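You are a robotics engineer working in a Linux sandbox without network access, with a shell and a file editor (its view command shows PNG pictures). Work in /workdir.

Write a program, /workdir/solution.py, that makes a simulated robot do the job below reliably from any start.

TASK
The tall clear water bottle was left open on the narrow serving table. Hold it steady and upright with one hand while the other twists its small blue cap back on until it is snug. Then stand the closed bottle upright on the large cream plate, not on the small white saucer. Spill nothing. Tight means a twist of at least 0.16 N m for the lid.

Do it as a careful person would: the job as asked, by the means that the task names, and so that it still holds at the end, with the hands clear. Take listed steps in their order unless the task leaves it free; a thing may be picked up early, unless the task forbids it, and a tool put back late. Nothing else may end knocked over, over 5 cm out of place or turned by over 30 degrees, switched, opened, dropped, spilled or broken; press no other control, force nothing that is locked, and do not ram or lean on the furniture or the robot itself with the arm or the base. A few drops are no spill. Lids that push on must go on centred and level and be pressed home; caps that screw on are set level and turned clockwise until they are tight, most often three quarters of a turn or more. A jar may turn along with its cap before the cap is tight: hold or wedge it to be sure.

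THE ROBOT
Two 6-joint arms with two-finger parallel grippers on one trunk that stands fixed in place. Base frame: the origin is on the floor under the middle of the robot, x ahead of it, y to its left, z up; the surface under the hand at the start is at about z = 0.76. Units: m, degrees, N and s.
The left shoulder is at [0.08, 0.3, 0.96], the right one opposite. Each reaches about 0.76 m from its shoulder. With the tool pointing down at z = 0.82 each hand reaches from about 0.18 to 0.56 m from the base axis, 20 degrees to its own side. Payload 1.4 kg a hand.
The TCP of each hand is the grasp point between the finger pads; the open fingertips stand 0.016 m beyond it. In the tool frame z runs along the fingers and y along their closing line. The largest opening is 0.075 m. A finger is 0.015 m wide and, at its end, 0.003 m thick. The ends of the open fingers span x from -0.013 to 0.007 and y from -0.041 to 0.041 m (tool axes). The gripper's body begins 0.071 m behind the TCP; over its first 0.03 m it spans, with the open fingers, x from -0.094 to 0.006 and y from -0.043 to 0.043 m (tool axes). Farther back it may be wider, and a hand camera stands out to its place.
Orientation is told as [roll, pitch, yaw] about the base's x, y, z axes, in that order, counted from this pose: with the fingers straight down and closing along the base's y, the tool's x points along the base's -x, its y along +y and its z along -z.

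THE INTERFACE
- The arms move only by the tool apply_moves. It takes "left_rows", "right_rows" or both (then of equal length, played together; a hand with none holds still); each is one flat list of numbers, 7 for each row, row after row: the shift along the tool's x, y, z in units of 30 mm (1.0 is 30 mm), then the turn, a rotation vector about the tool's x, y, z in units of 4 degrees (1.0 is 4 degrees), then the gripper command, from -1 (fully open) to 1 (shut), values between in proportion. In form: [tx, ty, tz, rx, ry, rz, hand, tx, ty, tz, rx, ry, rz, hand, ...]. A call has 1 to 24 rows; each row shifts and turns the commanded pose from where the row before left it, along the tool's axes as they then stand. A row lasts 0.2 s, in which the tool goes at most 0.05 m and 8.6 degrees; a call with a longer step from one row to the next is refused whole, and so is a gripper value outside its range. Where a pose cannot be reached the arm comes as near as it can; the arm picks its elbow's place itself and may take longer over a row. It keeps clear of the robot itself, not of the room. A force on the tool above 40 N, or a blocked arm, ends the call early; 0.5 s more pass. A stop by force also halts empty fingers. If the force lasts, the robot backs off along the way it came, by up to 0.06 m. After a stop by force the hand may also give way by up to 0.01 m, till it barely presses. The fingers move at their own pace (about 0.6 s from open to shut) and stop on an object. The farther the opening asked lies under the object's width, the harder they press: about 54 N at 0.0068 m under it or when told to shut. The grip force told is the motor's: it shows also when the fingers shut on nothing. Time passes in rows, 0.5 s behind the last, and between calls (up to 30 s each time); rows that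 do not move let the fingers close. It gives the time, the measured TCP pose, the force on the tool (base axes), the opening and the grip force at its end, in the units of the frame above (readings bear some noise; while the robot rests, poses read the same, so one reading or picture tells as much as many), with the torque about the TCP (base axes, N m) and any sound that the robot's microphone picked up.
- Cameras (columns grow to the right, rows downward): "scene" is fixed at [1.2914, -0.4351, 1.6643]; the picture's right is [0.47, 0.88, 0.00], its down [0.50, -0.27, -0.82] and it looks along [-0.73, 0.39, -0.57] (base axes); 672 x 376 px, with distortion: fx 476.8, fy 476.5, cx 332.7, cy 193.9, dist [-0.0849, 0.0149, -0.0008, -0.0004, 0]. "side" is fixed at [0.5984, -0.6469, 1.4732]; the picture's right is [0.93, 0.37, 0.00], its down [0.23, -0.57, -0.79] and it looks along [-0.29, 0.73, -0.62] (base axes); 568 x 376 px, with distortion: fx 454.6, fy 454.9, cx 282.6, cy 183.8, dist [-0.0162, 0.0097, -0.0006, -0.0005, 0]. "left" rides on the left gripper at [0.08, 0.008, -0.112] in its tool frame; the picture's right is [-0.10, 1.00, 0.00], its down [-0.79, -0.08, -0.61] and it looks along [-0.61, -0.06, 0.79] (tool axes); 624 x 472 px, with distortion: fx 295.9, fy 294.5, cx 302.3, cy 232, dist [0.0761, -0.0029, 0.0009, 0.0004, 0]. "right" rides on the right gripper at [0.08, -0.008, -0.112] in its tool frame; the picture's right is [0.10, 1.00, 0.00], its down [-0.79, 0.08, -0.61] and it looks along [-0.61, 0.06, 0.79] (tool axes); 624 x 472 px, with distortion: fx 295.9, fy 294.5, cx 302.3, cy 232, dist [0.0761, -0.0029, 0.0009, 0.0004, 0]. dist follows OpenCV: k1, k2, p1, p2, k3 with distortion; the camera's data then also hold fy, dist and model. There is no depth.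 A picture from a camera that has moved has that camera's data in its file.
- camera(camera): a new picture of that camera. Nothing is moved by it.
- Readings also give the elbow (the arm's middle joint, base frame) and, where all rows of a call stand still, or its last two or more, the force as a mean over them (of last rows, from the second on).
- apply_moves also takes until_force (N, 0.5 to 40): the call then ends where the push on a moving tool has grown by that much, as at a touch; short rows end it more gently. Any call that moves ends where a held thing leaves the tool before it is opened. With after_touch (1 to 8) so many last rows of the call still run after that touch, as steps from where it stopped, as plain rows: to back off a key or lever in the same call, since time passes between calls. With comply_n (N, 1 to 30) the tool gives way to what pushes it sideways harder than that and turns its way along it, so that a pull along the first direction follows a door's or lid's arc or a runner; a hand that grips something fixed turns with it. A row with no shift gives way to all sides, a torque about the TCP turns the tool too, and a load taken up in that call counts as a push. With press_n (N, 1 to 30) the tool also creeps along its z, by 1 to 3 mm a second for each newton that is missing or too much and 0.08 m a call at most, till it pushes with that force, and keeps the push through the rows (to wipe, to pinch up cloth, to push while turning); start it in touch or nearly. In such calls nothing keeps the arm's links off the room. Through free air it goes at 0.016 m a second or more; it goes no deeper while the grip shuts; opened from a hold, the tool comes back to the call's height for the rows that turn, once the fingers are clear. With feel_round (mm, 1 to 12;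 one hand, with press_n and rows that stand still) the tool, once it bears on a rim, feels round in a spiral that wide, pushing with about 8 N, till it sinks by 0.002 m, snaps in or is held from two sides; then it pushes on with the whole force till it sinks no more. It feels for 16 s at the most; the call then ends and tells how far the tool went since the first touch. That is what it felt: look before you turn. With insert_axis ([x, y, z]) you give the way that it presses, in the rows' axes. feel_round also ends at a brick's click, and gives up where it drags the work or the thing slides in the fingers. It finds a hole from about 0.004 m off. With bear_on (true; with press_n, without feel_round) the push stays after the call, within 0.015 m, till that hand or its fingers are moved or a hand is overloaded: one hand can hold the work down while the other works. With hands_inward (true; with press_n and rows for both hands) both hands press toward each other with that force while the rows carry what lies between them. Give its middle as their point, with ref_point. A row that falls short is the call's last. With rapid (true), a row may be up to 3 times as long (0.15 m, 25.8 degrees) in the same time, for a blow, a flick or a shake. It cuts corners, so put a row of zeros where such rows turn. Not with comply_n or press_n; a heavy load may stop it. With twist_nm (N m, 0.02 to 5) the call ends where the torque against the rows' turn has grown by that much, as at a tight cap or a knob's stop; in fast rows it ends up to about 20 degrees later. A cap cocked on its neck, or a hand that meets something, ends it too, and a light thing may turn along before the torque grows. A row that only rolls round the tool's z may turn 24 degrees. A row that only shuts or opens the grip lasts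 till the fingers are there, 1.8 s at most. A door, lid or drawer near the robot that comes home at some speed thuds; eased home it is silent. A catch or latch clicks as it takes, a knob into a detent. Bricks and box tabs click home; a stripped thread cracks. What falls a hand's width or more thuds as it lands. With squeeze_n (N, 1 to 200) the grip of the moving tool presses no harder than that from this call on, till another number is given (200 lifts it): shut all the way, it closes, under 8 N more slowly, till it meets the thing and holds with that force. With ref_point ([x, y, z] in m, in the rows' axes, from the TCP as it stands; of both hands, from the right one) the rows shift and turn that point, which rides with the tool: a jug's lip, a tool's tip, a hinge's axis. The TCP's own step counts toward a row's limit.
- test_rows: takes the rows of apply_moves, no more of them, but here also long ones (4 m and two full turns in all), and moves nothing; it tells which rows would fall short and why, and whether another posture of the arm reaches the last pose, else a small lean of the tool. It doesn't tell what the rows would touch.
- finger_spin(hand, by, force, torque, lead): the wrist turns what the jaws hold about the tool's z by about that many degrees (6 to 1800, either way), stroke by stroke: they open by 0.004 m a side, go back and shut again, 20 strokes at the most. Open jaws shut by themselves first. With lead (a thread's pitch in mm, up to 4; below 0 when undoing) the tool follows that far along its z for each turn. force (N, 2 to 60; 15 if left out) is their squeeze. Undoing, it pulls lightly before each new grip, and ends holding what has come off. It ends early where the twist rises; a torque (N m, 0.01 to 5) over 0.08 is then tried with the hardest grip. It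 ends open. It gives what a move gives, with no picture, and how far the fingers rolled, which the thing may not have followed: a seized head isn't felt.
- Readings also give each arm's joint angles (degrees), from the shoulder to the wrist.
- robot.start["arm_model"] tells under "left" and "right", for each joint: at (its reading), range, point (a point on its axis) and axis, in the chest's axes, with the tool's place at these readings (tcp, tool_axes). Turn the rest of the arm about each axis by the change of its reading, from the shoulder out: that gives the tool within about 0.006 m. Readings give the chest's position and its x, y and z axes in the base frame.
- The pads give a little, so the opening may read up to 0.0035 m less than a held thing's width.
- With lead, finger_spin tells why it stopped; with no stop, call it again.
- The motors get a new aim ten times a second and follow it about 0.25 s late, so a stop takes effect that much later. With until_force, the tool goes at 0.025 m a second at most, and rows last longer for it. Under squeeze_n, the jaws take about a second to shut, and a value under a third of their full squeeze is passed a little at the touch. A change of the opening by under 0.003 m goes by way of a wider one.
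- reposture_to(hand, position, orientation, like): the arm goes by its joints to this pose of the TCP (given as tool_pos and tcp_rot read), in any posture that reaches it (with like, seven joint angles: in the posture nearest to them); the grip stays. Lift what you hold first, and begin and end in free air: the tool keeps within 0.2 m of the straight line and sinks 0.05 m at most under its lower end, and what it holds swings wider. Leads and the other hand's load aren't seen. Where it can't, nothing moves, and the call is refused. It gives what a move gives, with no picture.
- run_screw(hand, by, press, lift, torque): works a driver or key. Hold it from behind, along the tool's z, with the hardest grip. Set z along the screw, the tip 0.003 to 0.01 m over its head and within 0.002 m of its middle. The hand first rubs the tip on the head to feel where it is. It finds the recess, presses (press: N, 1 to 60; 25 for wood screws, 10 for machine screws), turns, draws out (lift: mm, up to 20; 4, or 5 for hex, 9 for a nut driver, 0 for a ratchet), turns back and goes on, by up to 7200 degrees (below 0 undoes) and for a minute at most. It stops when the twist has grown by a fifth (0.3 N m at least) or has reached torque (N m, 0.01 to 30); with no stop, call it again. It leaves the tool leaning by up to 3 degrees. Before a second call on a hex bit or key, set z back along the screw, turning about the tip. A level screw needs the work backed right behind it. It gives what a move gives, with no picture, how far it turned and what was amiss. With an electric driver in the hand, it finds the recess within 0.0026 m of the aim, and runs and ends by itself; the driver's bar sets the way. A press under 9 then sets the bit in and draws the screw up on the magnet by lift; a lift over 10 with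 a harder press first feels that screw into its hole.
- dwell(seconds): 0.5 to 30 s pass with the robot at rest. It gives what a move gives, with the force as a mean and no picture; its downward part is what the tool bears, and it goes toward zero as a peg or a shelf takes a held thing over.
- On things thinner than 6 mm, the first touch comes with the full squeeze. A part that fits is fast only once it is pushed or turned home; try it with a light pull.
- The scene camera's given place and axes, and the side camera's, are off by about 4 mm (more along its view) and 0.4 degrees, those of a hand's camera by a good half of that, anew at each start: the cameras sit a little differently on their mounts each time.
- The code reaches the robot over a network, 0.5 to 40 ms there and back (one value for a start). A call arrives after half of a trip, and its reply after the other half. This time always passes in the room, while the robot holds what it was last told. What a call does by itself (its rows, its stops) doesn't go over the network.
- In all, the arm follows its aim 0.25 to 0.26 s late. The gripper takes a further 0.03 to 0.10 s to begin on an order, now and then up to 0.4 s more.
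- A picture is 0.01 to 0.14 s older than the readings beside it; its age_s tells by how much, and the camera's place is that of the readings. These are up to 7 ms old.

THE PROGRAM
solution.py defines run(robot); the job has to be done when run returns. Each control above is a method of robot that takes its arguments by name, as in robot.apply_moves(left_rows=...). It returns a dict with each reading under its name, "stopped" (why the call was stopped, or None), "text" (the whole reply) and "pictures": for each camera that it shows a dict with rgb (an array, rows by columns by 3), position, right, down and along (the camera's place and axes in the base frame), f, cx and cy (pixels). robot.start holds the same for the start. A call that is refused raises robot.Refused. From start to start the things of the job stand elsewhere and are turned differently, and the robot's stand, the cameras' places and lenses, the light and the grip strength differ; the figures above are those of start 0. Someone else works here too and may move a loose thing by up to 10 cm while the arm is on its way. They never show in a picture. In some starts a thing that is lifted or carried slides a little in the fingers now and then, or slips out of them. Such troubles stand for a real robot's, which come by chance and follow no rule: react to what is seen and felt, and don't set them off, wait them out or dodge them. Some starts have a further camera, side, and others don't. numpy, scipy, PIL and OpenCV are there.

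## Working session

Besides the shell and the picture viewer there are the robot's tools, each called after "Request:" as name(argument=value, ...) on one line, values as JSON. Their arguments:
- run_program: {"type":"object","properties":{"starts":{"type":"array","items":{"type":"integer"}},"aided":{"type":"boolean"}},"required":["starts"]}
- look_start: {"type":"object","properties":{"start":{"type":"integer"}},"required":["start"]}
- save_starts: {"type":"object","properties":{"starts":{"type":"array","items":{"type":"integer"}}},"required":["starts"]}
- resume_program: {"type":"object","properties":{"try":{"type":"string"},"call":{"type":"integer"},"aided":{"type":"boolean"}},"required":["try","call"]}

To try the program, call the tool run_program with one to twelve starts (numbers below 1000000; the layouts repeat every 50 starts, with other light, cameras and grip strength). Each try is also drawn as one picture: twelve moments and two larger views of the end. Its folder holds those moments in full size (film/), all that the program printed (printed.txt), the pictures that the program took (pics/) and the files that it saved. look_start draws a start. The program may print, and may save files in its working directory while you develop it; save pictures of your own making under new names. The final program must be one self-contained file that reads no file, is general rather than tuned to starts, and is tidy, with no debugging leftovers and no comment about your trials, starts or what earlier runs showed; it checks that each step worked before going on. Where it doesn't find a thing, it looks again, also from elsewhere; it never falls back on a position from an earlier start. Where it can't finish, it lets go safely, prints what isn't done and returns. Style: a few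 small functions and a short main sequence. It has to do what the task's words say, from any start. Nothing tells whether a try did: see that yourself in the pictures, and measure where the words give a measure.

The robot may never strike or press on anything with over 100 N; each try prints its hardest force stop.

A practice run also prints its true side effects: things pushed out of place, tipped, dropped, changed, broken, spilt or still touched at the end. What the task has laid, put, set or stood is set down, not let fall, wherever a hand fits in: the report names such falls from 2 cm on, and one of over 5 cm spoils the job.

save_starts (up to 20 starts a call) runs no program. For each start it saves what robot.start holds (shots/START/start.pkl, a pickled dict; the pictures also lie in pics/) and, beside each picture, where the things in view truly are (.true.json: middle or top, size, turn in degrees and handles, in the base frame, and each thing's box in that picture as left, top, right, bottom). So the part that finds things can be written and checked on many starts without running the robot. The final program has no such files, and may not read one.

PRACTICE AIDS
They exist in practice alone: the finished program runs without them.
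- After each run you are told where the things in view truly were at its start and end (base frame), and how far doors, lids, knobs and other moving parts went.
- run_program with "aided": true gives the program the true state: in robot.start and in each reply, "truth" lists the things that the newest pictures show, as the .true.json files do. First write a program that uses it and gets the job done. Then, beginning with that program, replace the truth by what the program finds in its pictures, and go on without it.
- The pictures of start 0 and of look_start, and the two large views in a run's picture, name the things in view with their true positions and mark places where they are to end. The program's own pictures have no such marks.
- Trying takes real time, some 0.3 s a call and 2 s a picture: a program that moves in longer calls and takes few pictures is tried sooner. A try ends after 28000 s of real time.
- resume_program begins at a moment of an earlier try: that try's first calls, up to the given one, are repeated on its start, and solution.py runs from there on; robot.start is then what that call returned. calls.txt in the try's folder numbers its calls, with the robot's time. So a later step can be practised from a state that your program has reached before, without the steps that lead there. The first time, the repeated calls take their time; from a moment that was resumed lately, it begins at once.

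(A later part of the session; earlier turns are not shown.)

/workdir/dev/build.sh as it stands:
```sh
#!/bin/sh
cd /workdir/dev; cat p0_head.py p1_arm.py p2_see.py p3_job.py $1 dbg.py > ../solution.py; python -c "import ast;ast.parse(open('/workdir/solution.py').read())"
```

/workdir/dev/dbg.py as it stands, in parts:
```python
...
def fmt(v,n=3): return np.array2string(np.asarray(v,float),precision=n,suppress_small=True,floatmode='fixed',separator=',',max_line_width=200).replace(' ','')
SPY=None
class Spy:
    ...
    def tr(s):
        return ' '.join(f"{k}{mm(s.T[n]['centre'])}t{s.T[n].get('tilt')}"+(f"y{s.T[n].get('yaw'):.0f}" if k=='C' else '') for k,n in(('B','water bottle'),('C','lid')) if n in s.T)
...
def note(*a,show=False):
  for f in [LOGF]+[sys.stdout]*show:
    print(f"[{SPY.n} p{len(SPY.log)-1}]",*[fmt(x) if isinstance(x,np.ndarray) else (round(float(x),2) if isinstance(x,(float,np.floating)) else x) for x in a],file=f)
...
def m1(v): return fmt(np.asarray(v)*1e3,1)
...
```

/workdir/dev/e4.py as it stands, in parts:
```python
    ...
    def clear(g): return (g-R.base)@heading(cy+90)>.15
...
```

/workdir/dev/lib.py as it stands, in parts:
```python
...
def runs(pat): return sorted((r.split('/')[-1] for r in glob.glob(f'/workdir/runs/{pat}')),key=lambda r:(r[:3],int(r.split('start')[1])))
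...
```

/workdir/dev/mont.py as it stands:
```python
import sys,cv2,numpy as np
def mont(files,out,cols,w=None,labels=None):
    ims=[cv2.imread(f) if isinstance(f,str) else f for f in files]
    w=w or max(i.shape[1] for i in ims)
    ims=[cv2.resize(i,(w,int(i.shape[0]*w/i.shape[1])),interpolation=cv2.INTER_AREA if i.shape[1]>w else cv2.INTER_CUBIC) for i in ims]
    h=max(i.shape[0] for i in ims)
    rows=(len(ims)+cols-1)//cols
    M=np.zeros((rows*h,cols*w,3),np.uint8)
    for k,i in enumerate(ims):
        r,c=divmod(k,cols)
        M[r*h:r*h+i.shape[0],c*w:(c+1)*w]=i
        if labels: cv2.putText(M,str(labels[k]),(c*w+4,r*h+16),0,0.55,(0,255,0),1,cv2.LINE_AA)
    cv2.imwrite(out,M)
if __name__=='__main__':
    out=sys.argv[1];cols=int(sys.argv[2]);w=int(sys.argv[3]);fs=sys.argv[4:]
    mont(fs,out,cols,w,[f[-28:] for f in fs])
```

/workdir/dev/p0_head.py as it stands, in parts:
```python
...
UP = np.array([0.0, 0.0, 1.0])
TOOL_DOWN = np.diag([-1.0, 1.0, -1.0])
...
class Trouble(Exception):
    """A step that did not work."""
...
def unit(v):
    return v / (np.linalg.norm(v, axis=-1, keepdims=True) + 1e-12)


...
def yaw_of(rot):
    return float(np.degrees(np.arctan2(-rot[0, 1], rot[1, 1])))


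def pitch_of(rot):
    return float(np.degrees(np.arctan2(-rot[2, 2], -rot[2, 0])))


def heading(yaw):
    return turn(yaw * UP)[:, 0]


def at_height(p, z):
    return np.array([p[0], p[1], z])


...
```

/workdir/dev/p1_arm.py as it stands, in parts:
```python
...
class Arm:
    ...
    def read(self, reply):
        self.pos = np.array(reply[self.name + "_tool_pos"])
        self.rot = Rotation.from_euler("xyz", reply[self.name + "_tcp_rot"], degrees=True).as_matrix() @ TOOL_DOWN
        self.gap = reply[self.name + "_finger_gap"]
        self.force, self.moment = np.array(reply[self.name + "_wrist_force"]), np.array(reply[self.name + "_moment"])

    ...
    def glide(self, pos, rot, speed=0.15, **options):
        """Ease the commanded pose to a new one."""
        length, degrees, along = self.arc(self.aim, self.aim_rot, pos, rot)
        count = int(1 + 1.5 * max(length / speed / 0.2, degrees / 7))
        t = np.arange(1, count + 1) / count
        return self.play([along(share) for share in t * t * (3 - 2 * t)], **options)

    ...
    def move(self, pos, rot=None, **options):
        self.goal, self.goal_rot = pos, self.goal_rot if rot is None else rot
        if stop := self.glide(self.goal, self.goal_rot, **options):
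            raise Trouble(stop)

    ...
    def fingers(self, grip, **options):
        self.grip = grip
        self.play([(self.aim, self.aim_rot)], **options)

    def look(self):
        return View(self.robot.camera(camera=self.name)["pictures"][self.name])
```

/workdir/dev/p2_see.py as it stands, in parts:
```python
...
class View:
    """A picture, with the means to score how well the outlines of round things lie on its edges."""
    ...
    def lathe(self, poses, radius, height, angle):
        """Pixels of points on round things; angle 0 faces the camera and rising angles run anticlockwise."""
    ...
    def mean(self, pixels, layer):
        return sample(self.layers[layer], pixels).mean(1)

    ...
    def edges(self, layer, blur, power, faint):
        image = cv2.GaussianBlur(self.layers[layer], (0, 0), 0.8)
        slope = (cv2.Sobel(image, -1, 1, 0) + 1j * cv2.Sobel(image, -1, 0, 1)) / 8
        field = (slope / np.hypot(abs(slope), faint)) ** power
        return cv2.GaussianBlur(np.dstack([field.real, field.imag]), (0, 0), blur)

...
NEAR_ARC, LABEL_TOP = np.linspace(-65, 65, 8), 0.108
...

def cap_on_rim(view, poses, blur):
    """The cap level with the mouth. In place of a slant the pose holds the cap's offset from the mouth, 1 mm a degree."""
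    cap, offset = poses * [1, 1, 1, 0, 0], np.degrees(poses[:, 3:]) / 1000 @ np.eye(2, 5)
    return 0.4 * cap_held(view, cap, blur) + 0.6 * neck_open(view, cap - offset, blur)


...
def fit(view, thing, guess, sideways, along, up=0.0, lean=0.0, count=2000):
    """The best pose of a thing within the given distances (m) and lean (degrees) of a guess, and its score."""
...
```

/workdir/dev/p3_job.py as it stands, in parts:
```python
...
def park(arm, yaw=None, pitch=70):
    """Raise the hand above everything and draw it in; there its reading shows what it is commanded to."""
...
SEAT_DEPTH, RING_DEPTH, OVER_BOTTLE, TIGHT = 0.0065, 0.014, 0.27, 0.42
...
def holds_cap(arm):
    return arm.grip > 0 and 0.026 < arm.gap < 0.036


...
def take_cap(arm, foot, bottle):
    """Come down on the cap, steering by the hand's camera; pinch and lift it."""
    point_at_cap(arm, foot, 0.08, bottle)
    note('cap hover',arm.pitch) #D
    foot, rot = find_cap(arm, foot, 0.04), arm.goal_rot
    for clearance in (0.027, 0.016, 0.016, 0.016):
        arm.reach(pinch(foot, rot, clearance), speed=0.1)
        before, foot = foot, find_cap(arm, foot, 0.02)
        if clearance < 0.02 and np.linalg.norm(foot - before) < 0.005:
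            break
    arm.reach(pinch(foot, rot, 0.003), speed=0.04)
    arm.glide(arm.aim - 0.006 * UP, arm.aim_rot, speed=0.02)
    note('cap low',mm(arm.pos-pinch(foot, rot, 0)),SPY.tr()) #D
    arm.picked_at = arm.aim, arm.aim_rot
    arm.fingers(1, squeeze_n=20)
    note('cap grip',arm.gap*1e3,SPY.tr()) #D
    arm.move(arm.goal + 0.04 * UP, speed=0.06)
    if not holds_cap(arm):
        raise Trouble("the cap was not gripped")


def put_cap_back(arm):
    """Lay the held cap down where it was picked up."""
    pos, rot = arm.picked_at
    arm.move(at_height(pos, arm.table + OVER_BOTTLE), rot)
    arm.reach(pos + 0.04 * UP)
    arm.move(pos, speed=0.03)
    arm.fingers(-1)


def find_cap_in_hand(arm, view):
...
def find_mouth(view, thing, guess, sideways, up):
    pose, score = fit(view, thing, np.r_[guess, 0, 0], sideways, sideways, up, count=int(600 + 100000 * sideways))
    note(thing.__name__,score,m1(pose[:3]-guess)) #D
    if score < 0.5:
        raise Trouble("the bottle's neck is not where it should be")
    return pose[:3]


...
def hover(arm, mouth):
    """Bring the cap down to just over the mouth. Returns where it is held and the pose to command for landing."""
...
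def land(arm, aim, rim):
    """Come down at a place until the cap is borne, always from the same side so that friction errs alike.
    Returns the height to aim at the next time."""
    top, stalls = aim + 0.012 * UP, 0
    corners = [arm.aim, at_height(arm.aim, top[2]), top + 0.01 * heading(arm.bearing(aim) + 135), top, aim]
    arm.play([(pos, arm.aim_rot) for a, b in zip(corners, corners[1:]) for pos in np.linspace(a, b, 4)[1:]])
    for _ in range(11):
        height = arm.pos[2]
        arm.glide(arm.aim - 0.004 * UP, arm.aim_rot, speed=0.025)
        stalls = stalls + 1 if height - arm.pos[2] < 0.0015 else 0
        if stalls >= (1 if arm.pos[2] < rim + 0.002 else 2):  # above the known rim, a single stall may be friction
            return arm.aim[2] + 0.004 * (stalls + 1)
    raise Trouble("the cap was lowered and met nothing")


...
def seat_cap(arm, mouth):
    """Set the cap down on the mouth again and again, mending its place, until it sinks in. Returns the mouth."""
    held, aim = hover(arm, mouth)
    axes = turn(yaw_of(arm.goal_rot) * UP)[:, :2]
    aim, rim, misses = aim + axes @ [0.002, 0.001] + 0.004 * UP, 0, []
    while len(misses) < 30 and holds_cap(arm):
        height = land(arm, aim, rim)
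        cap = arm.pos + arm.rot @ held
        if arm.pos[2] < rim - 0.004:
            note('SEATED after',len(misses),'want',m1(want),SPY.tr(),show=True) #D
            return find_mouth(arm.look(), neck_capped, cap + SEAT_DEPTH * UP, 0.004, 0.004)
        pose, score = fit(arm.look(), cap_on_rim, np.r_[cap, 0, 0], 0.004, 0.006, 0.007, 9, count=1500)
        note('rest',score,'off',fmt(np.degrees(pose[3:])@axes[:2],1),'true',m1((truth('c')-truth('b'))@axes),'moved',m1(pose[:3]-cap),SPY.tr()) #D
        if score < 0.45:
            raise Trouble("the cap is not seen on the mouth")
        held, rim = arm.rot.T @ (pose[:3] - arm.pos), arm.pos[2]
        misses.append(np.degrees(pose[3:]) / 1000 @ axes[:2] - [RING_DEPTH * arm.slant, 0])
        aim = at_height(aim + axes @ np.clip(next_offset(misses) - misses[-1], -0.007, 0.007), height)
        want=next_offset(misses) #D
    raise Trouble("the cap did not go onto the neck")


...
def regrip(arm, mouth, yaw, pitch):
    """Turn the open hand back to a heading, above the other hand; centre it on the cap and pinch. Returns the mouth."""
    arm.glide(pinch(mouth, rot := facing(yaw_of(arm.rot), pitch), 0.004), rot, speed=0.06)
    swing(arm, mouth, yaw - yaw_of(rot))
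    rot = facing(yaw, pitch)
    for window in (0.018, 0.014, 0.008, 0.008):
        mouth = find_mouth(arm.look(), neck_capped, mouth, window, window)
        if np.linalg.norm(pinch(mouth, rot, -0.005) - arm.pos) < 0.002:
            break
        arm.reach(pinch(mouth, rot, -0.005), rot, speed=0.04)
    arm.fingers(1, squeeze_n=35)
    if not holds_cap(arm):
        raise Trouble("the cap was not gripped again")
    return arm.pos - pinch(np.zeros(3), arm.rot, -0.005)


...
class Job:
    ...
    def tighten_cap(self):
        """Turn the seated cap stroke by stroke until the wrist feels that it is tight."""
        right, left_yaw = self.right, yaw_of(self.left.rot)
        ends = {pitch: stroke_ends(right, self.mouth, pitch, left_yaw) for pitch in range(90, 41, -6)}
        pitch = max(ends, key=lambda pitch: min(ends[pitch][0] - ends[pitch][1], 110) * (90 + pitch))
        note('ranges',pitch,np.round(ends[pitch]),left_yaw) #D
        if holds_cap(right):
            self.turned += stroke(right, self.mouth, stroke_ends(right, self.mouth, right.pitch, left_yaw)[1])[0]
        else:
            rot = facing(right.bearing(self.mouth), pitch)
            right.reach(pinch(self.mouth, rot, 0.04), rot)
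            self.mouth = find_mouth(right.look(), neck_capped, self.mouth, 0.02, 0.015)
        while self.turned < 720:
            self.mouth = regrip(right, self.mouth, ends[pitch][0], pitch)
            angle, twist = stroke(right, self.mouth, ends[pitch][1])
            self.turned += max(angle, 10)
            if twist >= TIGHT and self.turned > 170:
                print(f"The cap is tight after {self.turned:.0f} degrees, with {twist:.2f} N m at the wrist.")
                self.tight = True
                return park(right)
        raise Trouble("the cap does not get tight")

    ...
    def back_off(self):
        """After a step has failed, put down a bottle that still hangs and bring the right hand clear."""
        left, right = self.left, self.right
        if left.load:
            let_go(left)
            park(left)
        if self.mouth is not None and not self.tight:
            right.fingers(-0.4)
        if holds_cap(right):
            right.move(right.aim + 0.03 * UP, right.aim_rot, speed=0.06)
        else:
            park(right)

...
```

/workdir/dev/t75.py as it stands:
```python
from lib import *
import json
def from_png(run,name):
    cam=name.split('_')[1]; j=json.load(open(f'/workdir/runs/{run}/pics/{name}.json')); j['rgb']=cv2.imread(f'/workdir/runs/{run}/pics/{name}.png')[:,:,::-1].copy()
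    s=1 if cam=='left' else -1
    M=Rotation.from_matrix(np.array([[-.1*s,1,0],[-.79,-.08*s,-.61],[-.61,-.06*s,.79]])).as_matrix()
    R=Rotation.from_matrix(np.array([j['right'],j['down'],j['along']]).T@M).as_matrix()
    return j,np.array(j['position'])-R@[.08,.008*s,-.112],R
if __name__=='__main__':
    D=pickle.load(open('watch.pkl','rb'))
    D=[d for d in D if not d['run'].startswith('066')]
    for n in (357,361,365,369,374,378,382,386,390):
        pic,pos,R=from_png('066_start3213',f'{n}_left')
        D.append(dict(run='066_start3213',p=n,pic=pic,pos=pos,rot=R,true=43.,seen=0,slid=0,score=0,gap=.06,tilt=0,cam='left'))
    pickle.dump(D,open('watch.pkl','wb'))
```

```bash
cd /workdir/dev; cat > t89.py <<'P'
from t75 import *
PINCH, FINGERTIP = np.array([-0.002, 0, 0.008]), np.array([0.007, 0, 0.016])
def pinch(foot, rot, clearance): return at_height(foot - rot @ PINCH, foot[2] + clearance - (rot @ FINGERTIP)[2])
out={}
def crop(pic): 
    return pic['rgb'][110:290,225:385].copy()
for r in runs('06[12457]*')+runs('05[4679]*'):
    if not os.path.exists(f'/workdir/runs/{r}/log.pkl'): continue
    L=log(r); seq=[(l[0],l[2]['T']['lid'].get('tilt'),crop(l[2]['pictures'][l[1]])) for l in L if l[0] in('hover','seat_cap')]
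    if seq: out[r]=seq
out['066_start3603']=[('hover' if n<140 else 'seat_cap',-1,crop(from_png('066_start3603',f'{n}_right')[0])) for n in (126,130,134,142,150,156,159,163,168,172,191,211,233,251,260,271)]
pickle.dump(out,open('seq.pkl','wb'))
P
timeout 550 python t89.py
cat > t90.py <<'P'
from lib import *
D=pickle.load(open('seq.pkl','rb'))
def prof(rgb):
    log=np.log(rgb.astype(np.float32)+15); b=log[...,2]-log[...,0]
    return b[:,68:92].mean(1), log.mean(2)[:,68:92].mean(1)
tiles=[];lab=[]
for r,seq in list(D.items()):
    if len(seq)<7: continue
    im=np.concatenate([s[2][20:150,72:88] for s in seq[:18]],1); im=np.pad(im,((0,0),(0,18*16-im.shape[1]),(0,0)))
    tiles.append((255*(im[:,:,::-1]/255)**.6).astype(np.uint8)); lab.append(r[1:3]+'_'+r[9:]+' t'+str(seq[0][1])+'-'+str(max(s[1] for s in seq)))
print(len(tiles)); mont(tiles[-42:],'o.png',6,320,lab[-42:])
P
python t90.py
```

```text
36
```

View /workdir/dev/o.png

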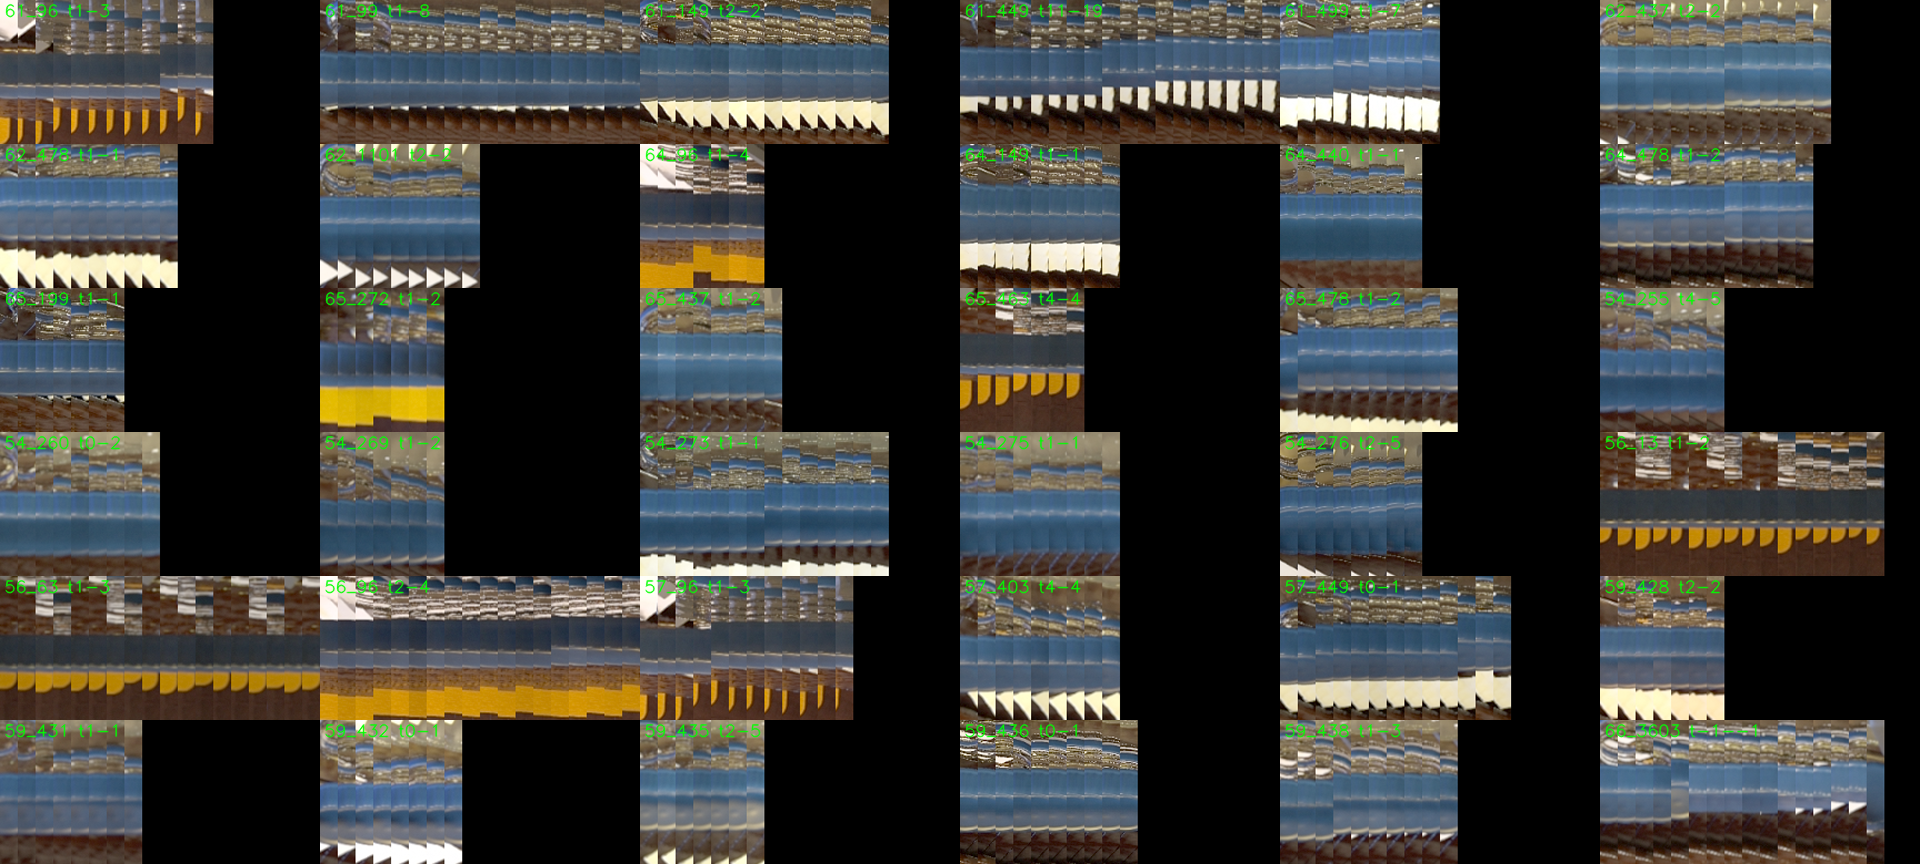

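```bash
cd /workdir/dev; cat > t91.py <<'P'
from t75 import *
import re
PINCH, FINGERTIP = np.array([-0.002, 0, 0.008]), np.array([0.007, 0, 0.016])
def pinch(foot, rot, clearance): return at_height(foot - rot @ PINCH, foot[2] + clearance - (rot @ FINGERTIP)[2])
def est(pic,pos,R):
    v=View(pic); guess=pos-pinch(np.zeros(3),R,.004)
    pose,score=fit(v,cap_held,np.r_[guess,0,0],.004,.006,.007,count=1200)
    ray=unit(guess-v.origin); perp=unit(UP-ray*(ray@UP))
    d=pose[:3]-guess; View.edges.cache_clear()
    return 1e3*d[2],1e3*(d@perp)/perp[2],score
R=['061_start96','061_start449','061_start499','057_start96','057_start449','054_start273','064_start478','065_start268','065_start403','062_start437','064_start149','065_start478','065_start463','065_start272','059_start436','056_start96']
for r in R[int(sys.argv[1])::2]:
    L=log(r); o=[]
    for l in L:
        if l[0] in('hover','seat_cap'):
            q=l[2]['reply']; rot=Rotation.from_euler('xyz',q['right_tcp_rot'],degrees=True).as_matrix()@TOOL_DOWN
            o.append(est(l[2]['pictures']['right'],np.array(q['right_tool_pos']),rot))
    o=np.array(o); print(r,round(pitch_of(rot)),'z',fmt(o[:,0],0),'\n    app',fmt(o[:,1],1),flush=True)
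if sys.argv[1]=='0':
    o=np.array([est(*from_png('066_start3603',f'{n}_right')) for n in (126,130,134,142,150,156,159,163,168,172,191,211,233,251,260,271)]); print('3603 z',fmt(o[:,0],0),'\n    app',fmt(o[:,1],1),fmt(o[:,2],2))
P
(timeout 500 python t91.py 0 > a.txt &  timeout 500 python t91.py 1 > b.txt; wait); cat a.txt b.txt; cd ../runs; grep -h "in hand" 06[45]*/notes.txt | awk '{print $6}' | cut -d, -f3 | tr -d ']' | sort -n | tr '\n' ' '
```

```text
061_start96 40 z [2.,2.,2.,1.,1.,1.,1.,1.,1.,-2.,-3.,-2.] 
    app [1.6,1.7,1.9,1.4,1.5,1.0,1.7,1.3,1.6,-2.0,-2.7,-2.1]
061_start499 53 z [0.,-0.,-0.,-2.,-1.,-3.,-3.,-3.,-3.] 
    app [-3.4,-3.4,-3.2,-5.0,-4.7,-6.4,-6.3,-6.6,-6.8]
057_start449 53 z [2.,1.,0.,-1.,0.,-0.,0.,-0.,0.,0.,-2.,-4.,-4.] 
    app [2.7,2.8,1.4,0.7,0.9,0.7,1.2,0.3,0.9,0.7,-3.3,-3.9,-3.9]
064_start478 72 z [-1.,-1.,0.,-5.,-0.,0.,0.,-2.,-1.,-1.,-1.,-2.] 
    app [-5.2,-3.8,-3.2,-11.1,-3.0,-2.5,-3.0,-5.3,-4.8,-5.1,-4.7,-5.2]
065_start403 74 z [-6.,-7.,-7.,-5.,-9.] 
    app [-2.3,-2.4,-2.4,-1.3,-10.6]
064_start149 53 z [1.,-0.,1.,1.,1.,1.,0.,0.,0.] 
    app [-1.8,-2.5,-1.9,-1.6,-1.6,-1.6,-1.9,-1.8,-1.9]
065_start463 40 z [-0.,-1.,-1.,-2.,-1.,-1.,-1.] 
    app [-1.5,-1.7,-1.5,-2.2,-2.0,-2.0,-1.7]
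059_start436 69 z [2.,1.,2.,3.,2.,2.,2.,2.,2.,-3.] 
    app [1.9,1.2,1.7,2.0,1.2,1.6,1.1,1.2,1.7,-6.2]
3603 z [-3.,-5.,-3.,-1.,-6.,-3.,-3.,-3.,-3.,-4.,-2.,1.,1.,-1.,-1.,-7.] 
    app [-2.4,-2.6,-2.3,-1.8,-5.3,-3.1,-3.2,-3.4,-3.4,-3.9,-2.0,-1.5,-1.5,-4.5,-4.5,-3.3] [0.86,0.87,0.87,0.86,0.89,0.84,0.83,0.84,0.84,0.84,0.79,0.78,0.78,0.77,0.78,0.88]
061_start449 49 z [4.,3.,4.,3.,3.,3.,3.,3.,0.,-0.,0.,-2.,-1.,-1.,-1.,-1.,-1.,-1.] 
    app [0.8,-0.0,0.9,0.6,0.4,0.3,0.4,0.2,-2.8,-2.9,-2.6,-4.5,-4.2,-4.1,-4.0,-3.9,-3.5,-3.8]
057_start96 40 z [3.,2.,2.,1.,-1.,-1.,-1.,-1.,-1.,-1.,-1.,-0.] 
    app [1.3,1.2,1.0,1.0,-1.6,-1.4,-1.3,-1.4,-1.5,-1.5,-1.5,-1.1]
054_start273 69 z [-2.,-1.,-0.,-1.,-1.,-1.,-1.,-5.,-1.,-1.,-1.,-1.,-2.,-5.] 
    app [4.7,5.1,6.0,5.5,5.2,5.1,5.8,-5.3,2.2,2.2,2.2,2.6,2.0,-5.2]
065_start268 61 z [-9.,-7.,-9.,-9.,-9.,-8.] 
    app [-11.5,-10.8,-11.7,-11.7,-11.7,-11.3]
062_start437 73 z [-1.,-2.,-1.,-2.,-2.,-3.,-2.,-4.,-5.,-5.,-4.,-4.,-9.] 
    app [-0.5,-1.4,-0.9,-0.9,-0.4,-1.1,-0.8,-2.4,-3.1,-3.0,-3.1,-2.5,-10.1]
065_start478 77 z [1.,-0.,-0.,0.,-0.,0.,-0.,0.,-0.,0.] 
    app [-1.0,-4.6,-4.8,-4.6,-4.4,-4.4,-4.7,-4.5,-4.6,-4.5]
065_start272 40 z [0.,0.,0.,0.,1.,1.,-6.] 
    app [1.0,2.0,1.6,1.6,1.8,1.9,-6.5]
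056_start96 40 z [-1.,-1.,-1.,-2.,-2.,-2.,-2.,-2.,-2.,-2.,-2.,-2.,-2.,-3.,-3.,-3.,-3.,-3.,-2.] 
    app [-1.9,-1.8,-1.9,-2.3,-2.6,-2.4,-2.3,-2.7,-2.2,-2.1,-2.3,-2.2,-2.6,-3.5,-3.6,-3.3,-3.6,-3.3,-2.6]
-8.9 -8.7 -7.1 -6.9 -6.7 -6.4 -6.3 -6.2 -5.5 -5.2 -4.4 -4.3 -4.1 -3.8 -3.5 -0.8 -0.7 -0.7 -0.6 -0.6 -0.5 -0.5 -0.4 -0.4 -0.2 -0.2 -0.2 -0.2 -0.2 -0.2 -0.1 -0.0 0.2 0.2 0.2 0.3 0.4 0.4 0.4 0.5 0.6 0.7 1.0 1.2 1.3 1.3 1.4 1.6 1.7 1.7 1.7 1.7 1.8 1.9 1.9 1.9 2.0 2.2 2.4 2.4 2.5 2.5 2.5 2.7 2.8 2.8 2.8 2.9 3.1 3.2 3.4 3.5 
```

```bash
cd /workdir/dev; cat > t92.py <<'P'
from lib import *
PINCH, FINGERTIP = np.array([-0.002, 0, 0.008]), np.array([0.007, 0, 0.016])
def pinch(foot, rot, clearance): return at_height(foot - rot @ PINCH, foot[2] + clearance - (rot @ FINGERTIP)[2])
D=[d for d in pickle.load(open('caps.pkl','rb')) if d['kind'] in('seated','regrip','bare')][int(sys.argv[1])::2]
out=[]
for d in D:
    v=View(d['pic']); 
    if d['kind']=='seated': g=d['pos']-pinch(np.zeros(3),d['rot'],.004)+.0065*UP; w=.005
    else: g=d['pos']-pinch(np.zeros(3),d['rot'],0.0); w=.014
    if d['p']==334 and d['kind']=='bare': g=g-.04*UP
    pose,score=fit(v,neck_capped,np.r_[g,0,0],w,w,w,count=1200)
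    P=pose[None]
    side=v.lathe(P,.0155,-.001,np.linspace(-40,40,9)); rim=v.lathe(P,.0155,.001,np.linspace(-40,40,9)); ring=v.lathe(P,.0157,-.014,np.linspace(-40,40,9))
    top=v.lathe(P,.006,.005,np.arange(0,360,40))
    r=[score]+[v.mean(x,'blue')[0] for x in(side,rim,top,ring)]
    out.append((d['run'],d['p'],d['kind'],round(pitch_of(d['rot'])),r)); View.edges.cache_clear()
pickle.dump(out,open(f't92_{sys.argv[1]}.pkl','wb'))
P
(timeout 500 python t92.py 0 > a.txt &  timeout 500 python t92.py 1 > b.txt; wait); python - <<'P'
from lib import *
O=sorted(pickle.load(open('t92_0.pkl','rb'))+pickle.load(open('t92_1.pkl','rb')),key=lambda x:x[:2])
for kind in('seated','regrip','bare'):
    o=np.array([x[4] for x in O if x[2]==kind]); print(kind,len(o)); print(np.percentile(o,[0,3,10,50,100],axis=0).round(2))
for x in O:
    if x[4][1]<.25 or x[4][0]<.6: print(*x[:4],fmt(x[4],2))
P
```

```text
seated 59
[[ 0.69 -0.09  0.01 -0.96  0.36]
 [ 0.72  0.26  0.17 -0.3   0.47]
 [ 0.74  0.29  0.25 -0.06  0.51]
 [ 0.82  0.65  0.62  0.3   0.65]
 [ 0.92  1.13  1.12  0.88  1.11]]
regrip 118
[[ 0.37  0.24  0.06 -1.77  0.5 ]
 [ 0.72  0.31  0.29 -1.36  0.55]
 [ 0.79  0.41  0.36 -0.29  0.58]
 [ 0.85  1.04  0.97  0.63  0.83]
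 [ 0.95  1.48  1.47  0.92  1.45]]
bare 5
[[ 0.77 -0.29 -0.34 -0.26  0.22]
 [ 0.77 -0.28 -0.33 -0.22  0.26]
 [ 0.78 -0.26 -0.3  -0.15  0.35]
 [ 0.8  -0.2  -0.24  0.03  0.58]
 [ 0.8  -0.19 -0.23  0.04  0.65]]
056_start63 89 seated 40 [0.70,-0.09,0.24,0.24,0.62]
061_start463 34 regrip 43 [0.83,0.24,0.27,0.38,0.56]
061_start99 97 regrip 42 [0.57,0.83,0.75,-0.17,0.91]
064_start463 48 seated 40 [0.74,0.25,0.17,0.14,0.56]
064_start463 62 regrip 42 [0.37,0.57,0.06,-0.82,0.72]
066_start3603 277 bare 84 [0.80,-0.19,-0.23,0.04,0.58]
066_start3603 288 bare 84 [0.80,-0.20,-0.23,0.03,0.58]
066_start3603 308 bare 84 [0.79,-0.22,-0.24,0.01,0.65]
066_start3603 334 bare 82 [0.77,-0.29,-0.34,-0.26,0.22]
066_start3603 337 bare 84 [0.80,-0.19,-0.24,0.03,0.54]
```

```bash
cd /workdir/dev; python - <<'P'
s=open('p3_job.py').read()
def rep(a,b):
    global s
    assert s.count(a)==1,(s.count(a),a); s=s.replace(a,b)
rep("return arm.grip > 0 and 0.026 < arm.gap < 0.036","return arm.grip > 0 and 0.028 < arm.gap < 0.036")
rep('''    """Come down on the cap, steering by the hand's camera; pinch and lift it."""''','''    """Come down on the cap, steering by the hand's camera; pinch it with the tips on the table and lift it."""''')
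rep('''    arm.glide(arm.aim - 0.006 * UP, arm.aim_rot, speed=0.02)
''','''    arm.fingers(-0.05)
    z0=arm.pos #D
    arm.glide(arm.aim - 0.013 * rot[2, 2] ** 2 * UP, arm.aim_rot, speed=0.02)
    z1=arm.pos #D
''')
rep('''    arm.fingers(1, squeeze_n=20)
    note('cap grip',arm.gap*1e3,SPY.tr()) #D
''','''    arm.fingers(1, squeeze_n=35)
    note('cap grip',arm.pitch,arm.gap*1e3,m1((z0-pinch(foot,rot,0))[2]),m1((z1-z0)[2]),m1((arm.pos-z1)[2]),SPY.tr(),show=True) #D
''')
rep('''        if stalls >= (1 if arm.pos[2] < rim + 0.002 else 2):  # above the known rim, a single stall may be friction
''','''        if arm.pos[2] < rim - 2 * SEAT_DEPTH:
            break
        if stalls >= (1 if arm.pos[2] < rim + 0.002 else 2):  # above the known rim, a single stall may be friction
''')
rep("while len(misses) < 30 and holds_cap(arm):","while len(misses) < 12 and holds_cap(arm):")
rep('''            self.mouth = find_mouth(right.look(), neck_capped, self.mouth, 0.02, 0.015)
''','''            self.mouth = find_mouth(view := right.look(), neck_capped, self.mouth, 0.02, 0.015)
            if cap_side(view, self.mouth) < 0:
                self.mouth = None
                raise Trouble("the cap has come off the neck")
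''')
rep('''        """After a step has failed, put down a bottle that still hangs and bring the right hand clear."""''',
'''        """After a step has failed, put down what hangs in the hands and bring the right hand clear."""''')
rep('''        if holds_cap(right):
            right.move(right.aim + 0.03 * UP, right.aim_rot, speed=0.06)
        else:
            park(right)
''','''        if holds_cap(right):
            put_cap_back(right)
            self.cap_tried = False
        park(right)
''')
rep('''    pos, rot = arm.picked_at
    arm.move(at_height(pos, arm.table + OVER_BOTTLE), rot)
''','''    pos, rot = arm.picked_at
    arm.move(at_height(arm.aim, arm.table + OVER_BOTTLE), arm.aim_rot, speed=0.08)
    arm.move(at_height(pos, arm.table + OVER_BOTTLE), rot)
''')
rep('''    arm.move(pos, speed=0.03)
    arm.fingers(-1)
''','''    arm.move(pos, speed=0.03)
    note('put back',SPY.tr(),show=True) #D
    arm.fingers(-1)
''')
open('p3_job.py','w').write(s)
s=open('p2_see.py').read()
rep('''def cap_on_rim(''','''def cap_side(view, mouth):
    """How blue the picture is where the side of a cap on the neck would be."""
    return view.mean(view.lathe(np.r_[mouth, 0, 0][None], 0.0155, -0.001, NEAR_ARC[2:6]), "blue")[0]


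def cap_on_rim(''')
open('p2_see.py','w').write(s)
P
cat > x_back.py <<'P'

_seat=seat_cap; _n=[0]
def seat_cap(arm,mouth):
    _n[0]+=1
    if _n[0]==1:
        held,aim=hover(arm,mouth); land(arm,aim+.004*UP+.003*heading(yaw_of(arm.rot)),0); arm.look()
        raise Trouble('forced')
    return _seat(arm,mouth)
P
./build.sh x_back.py
```

```text
(no output)
```

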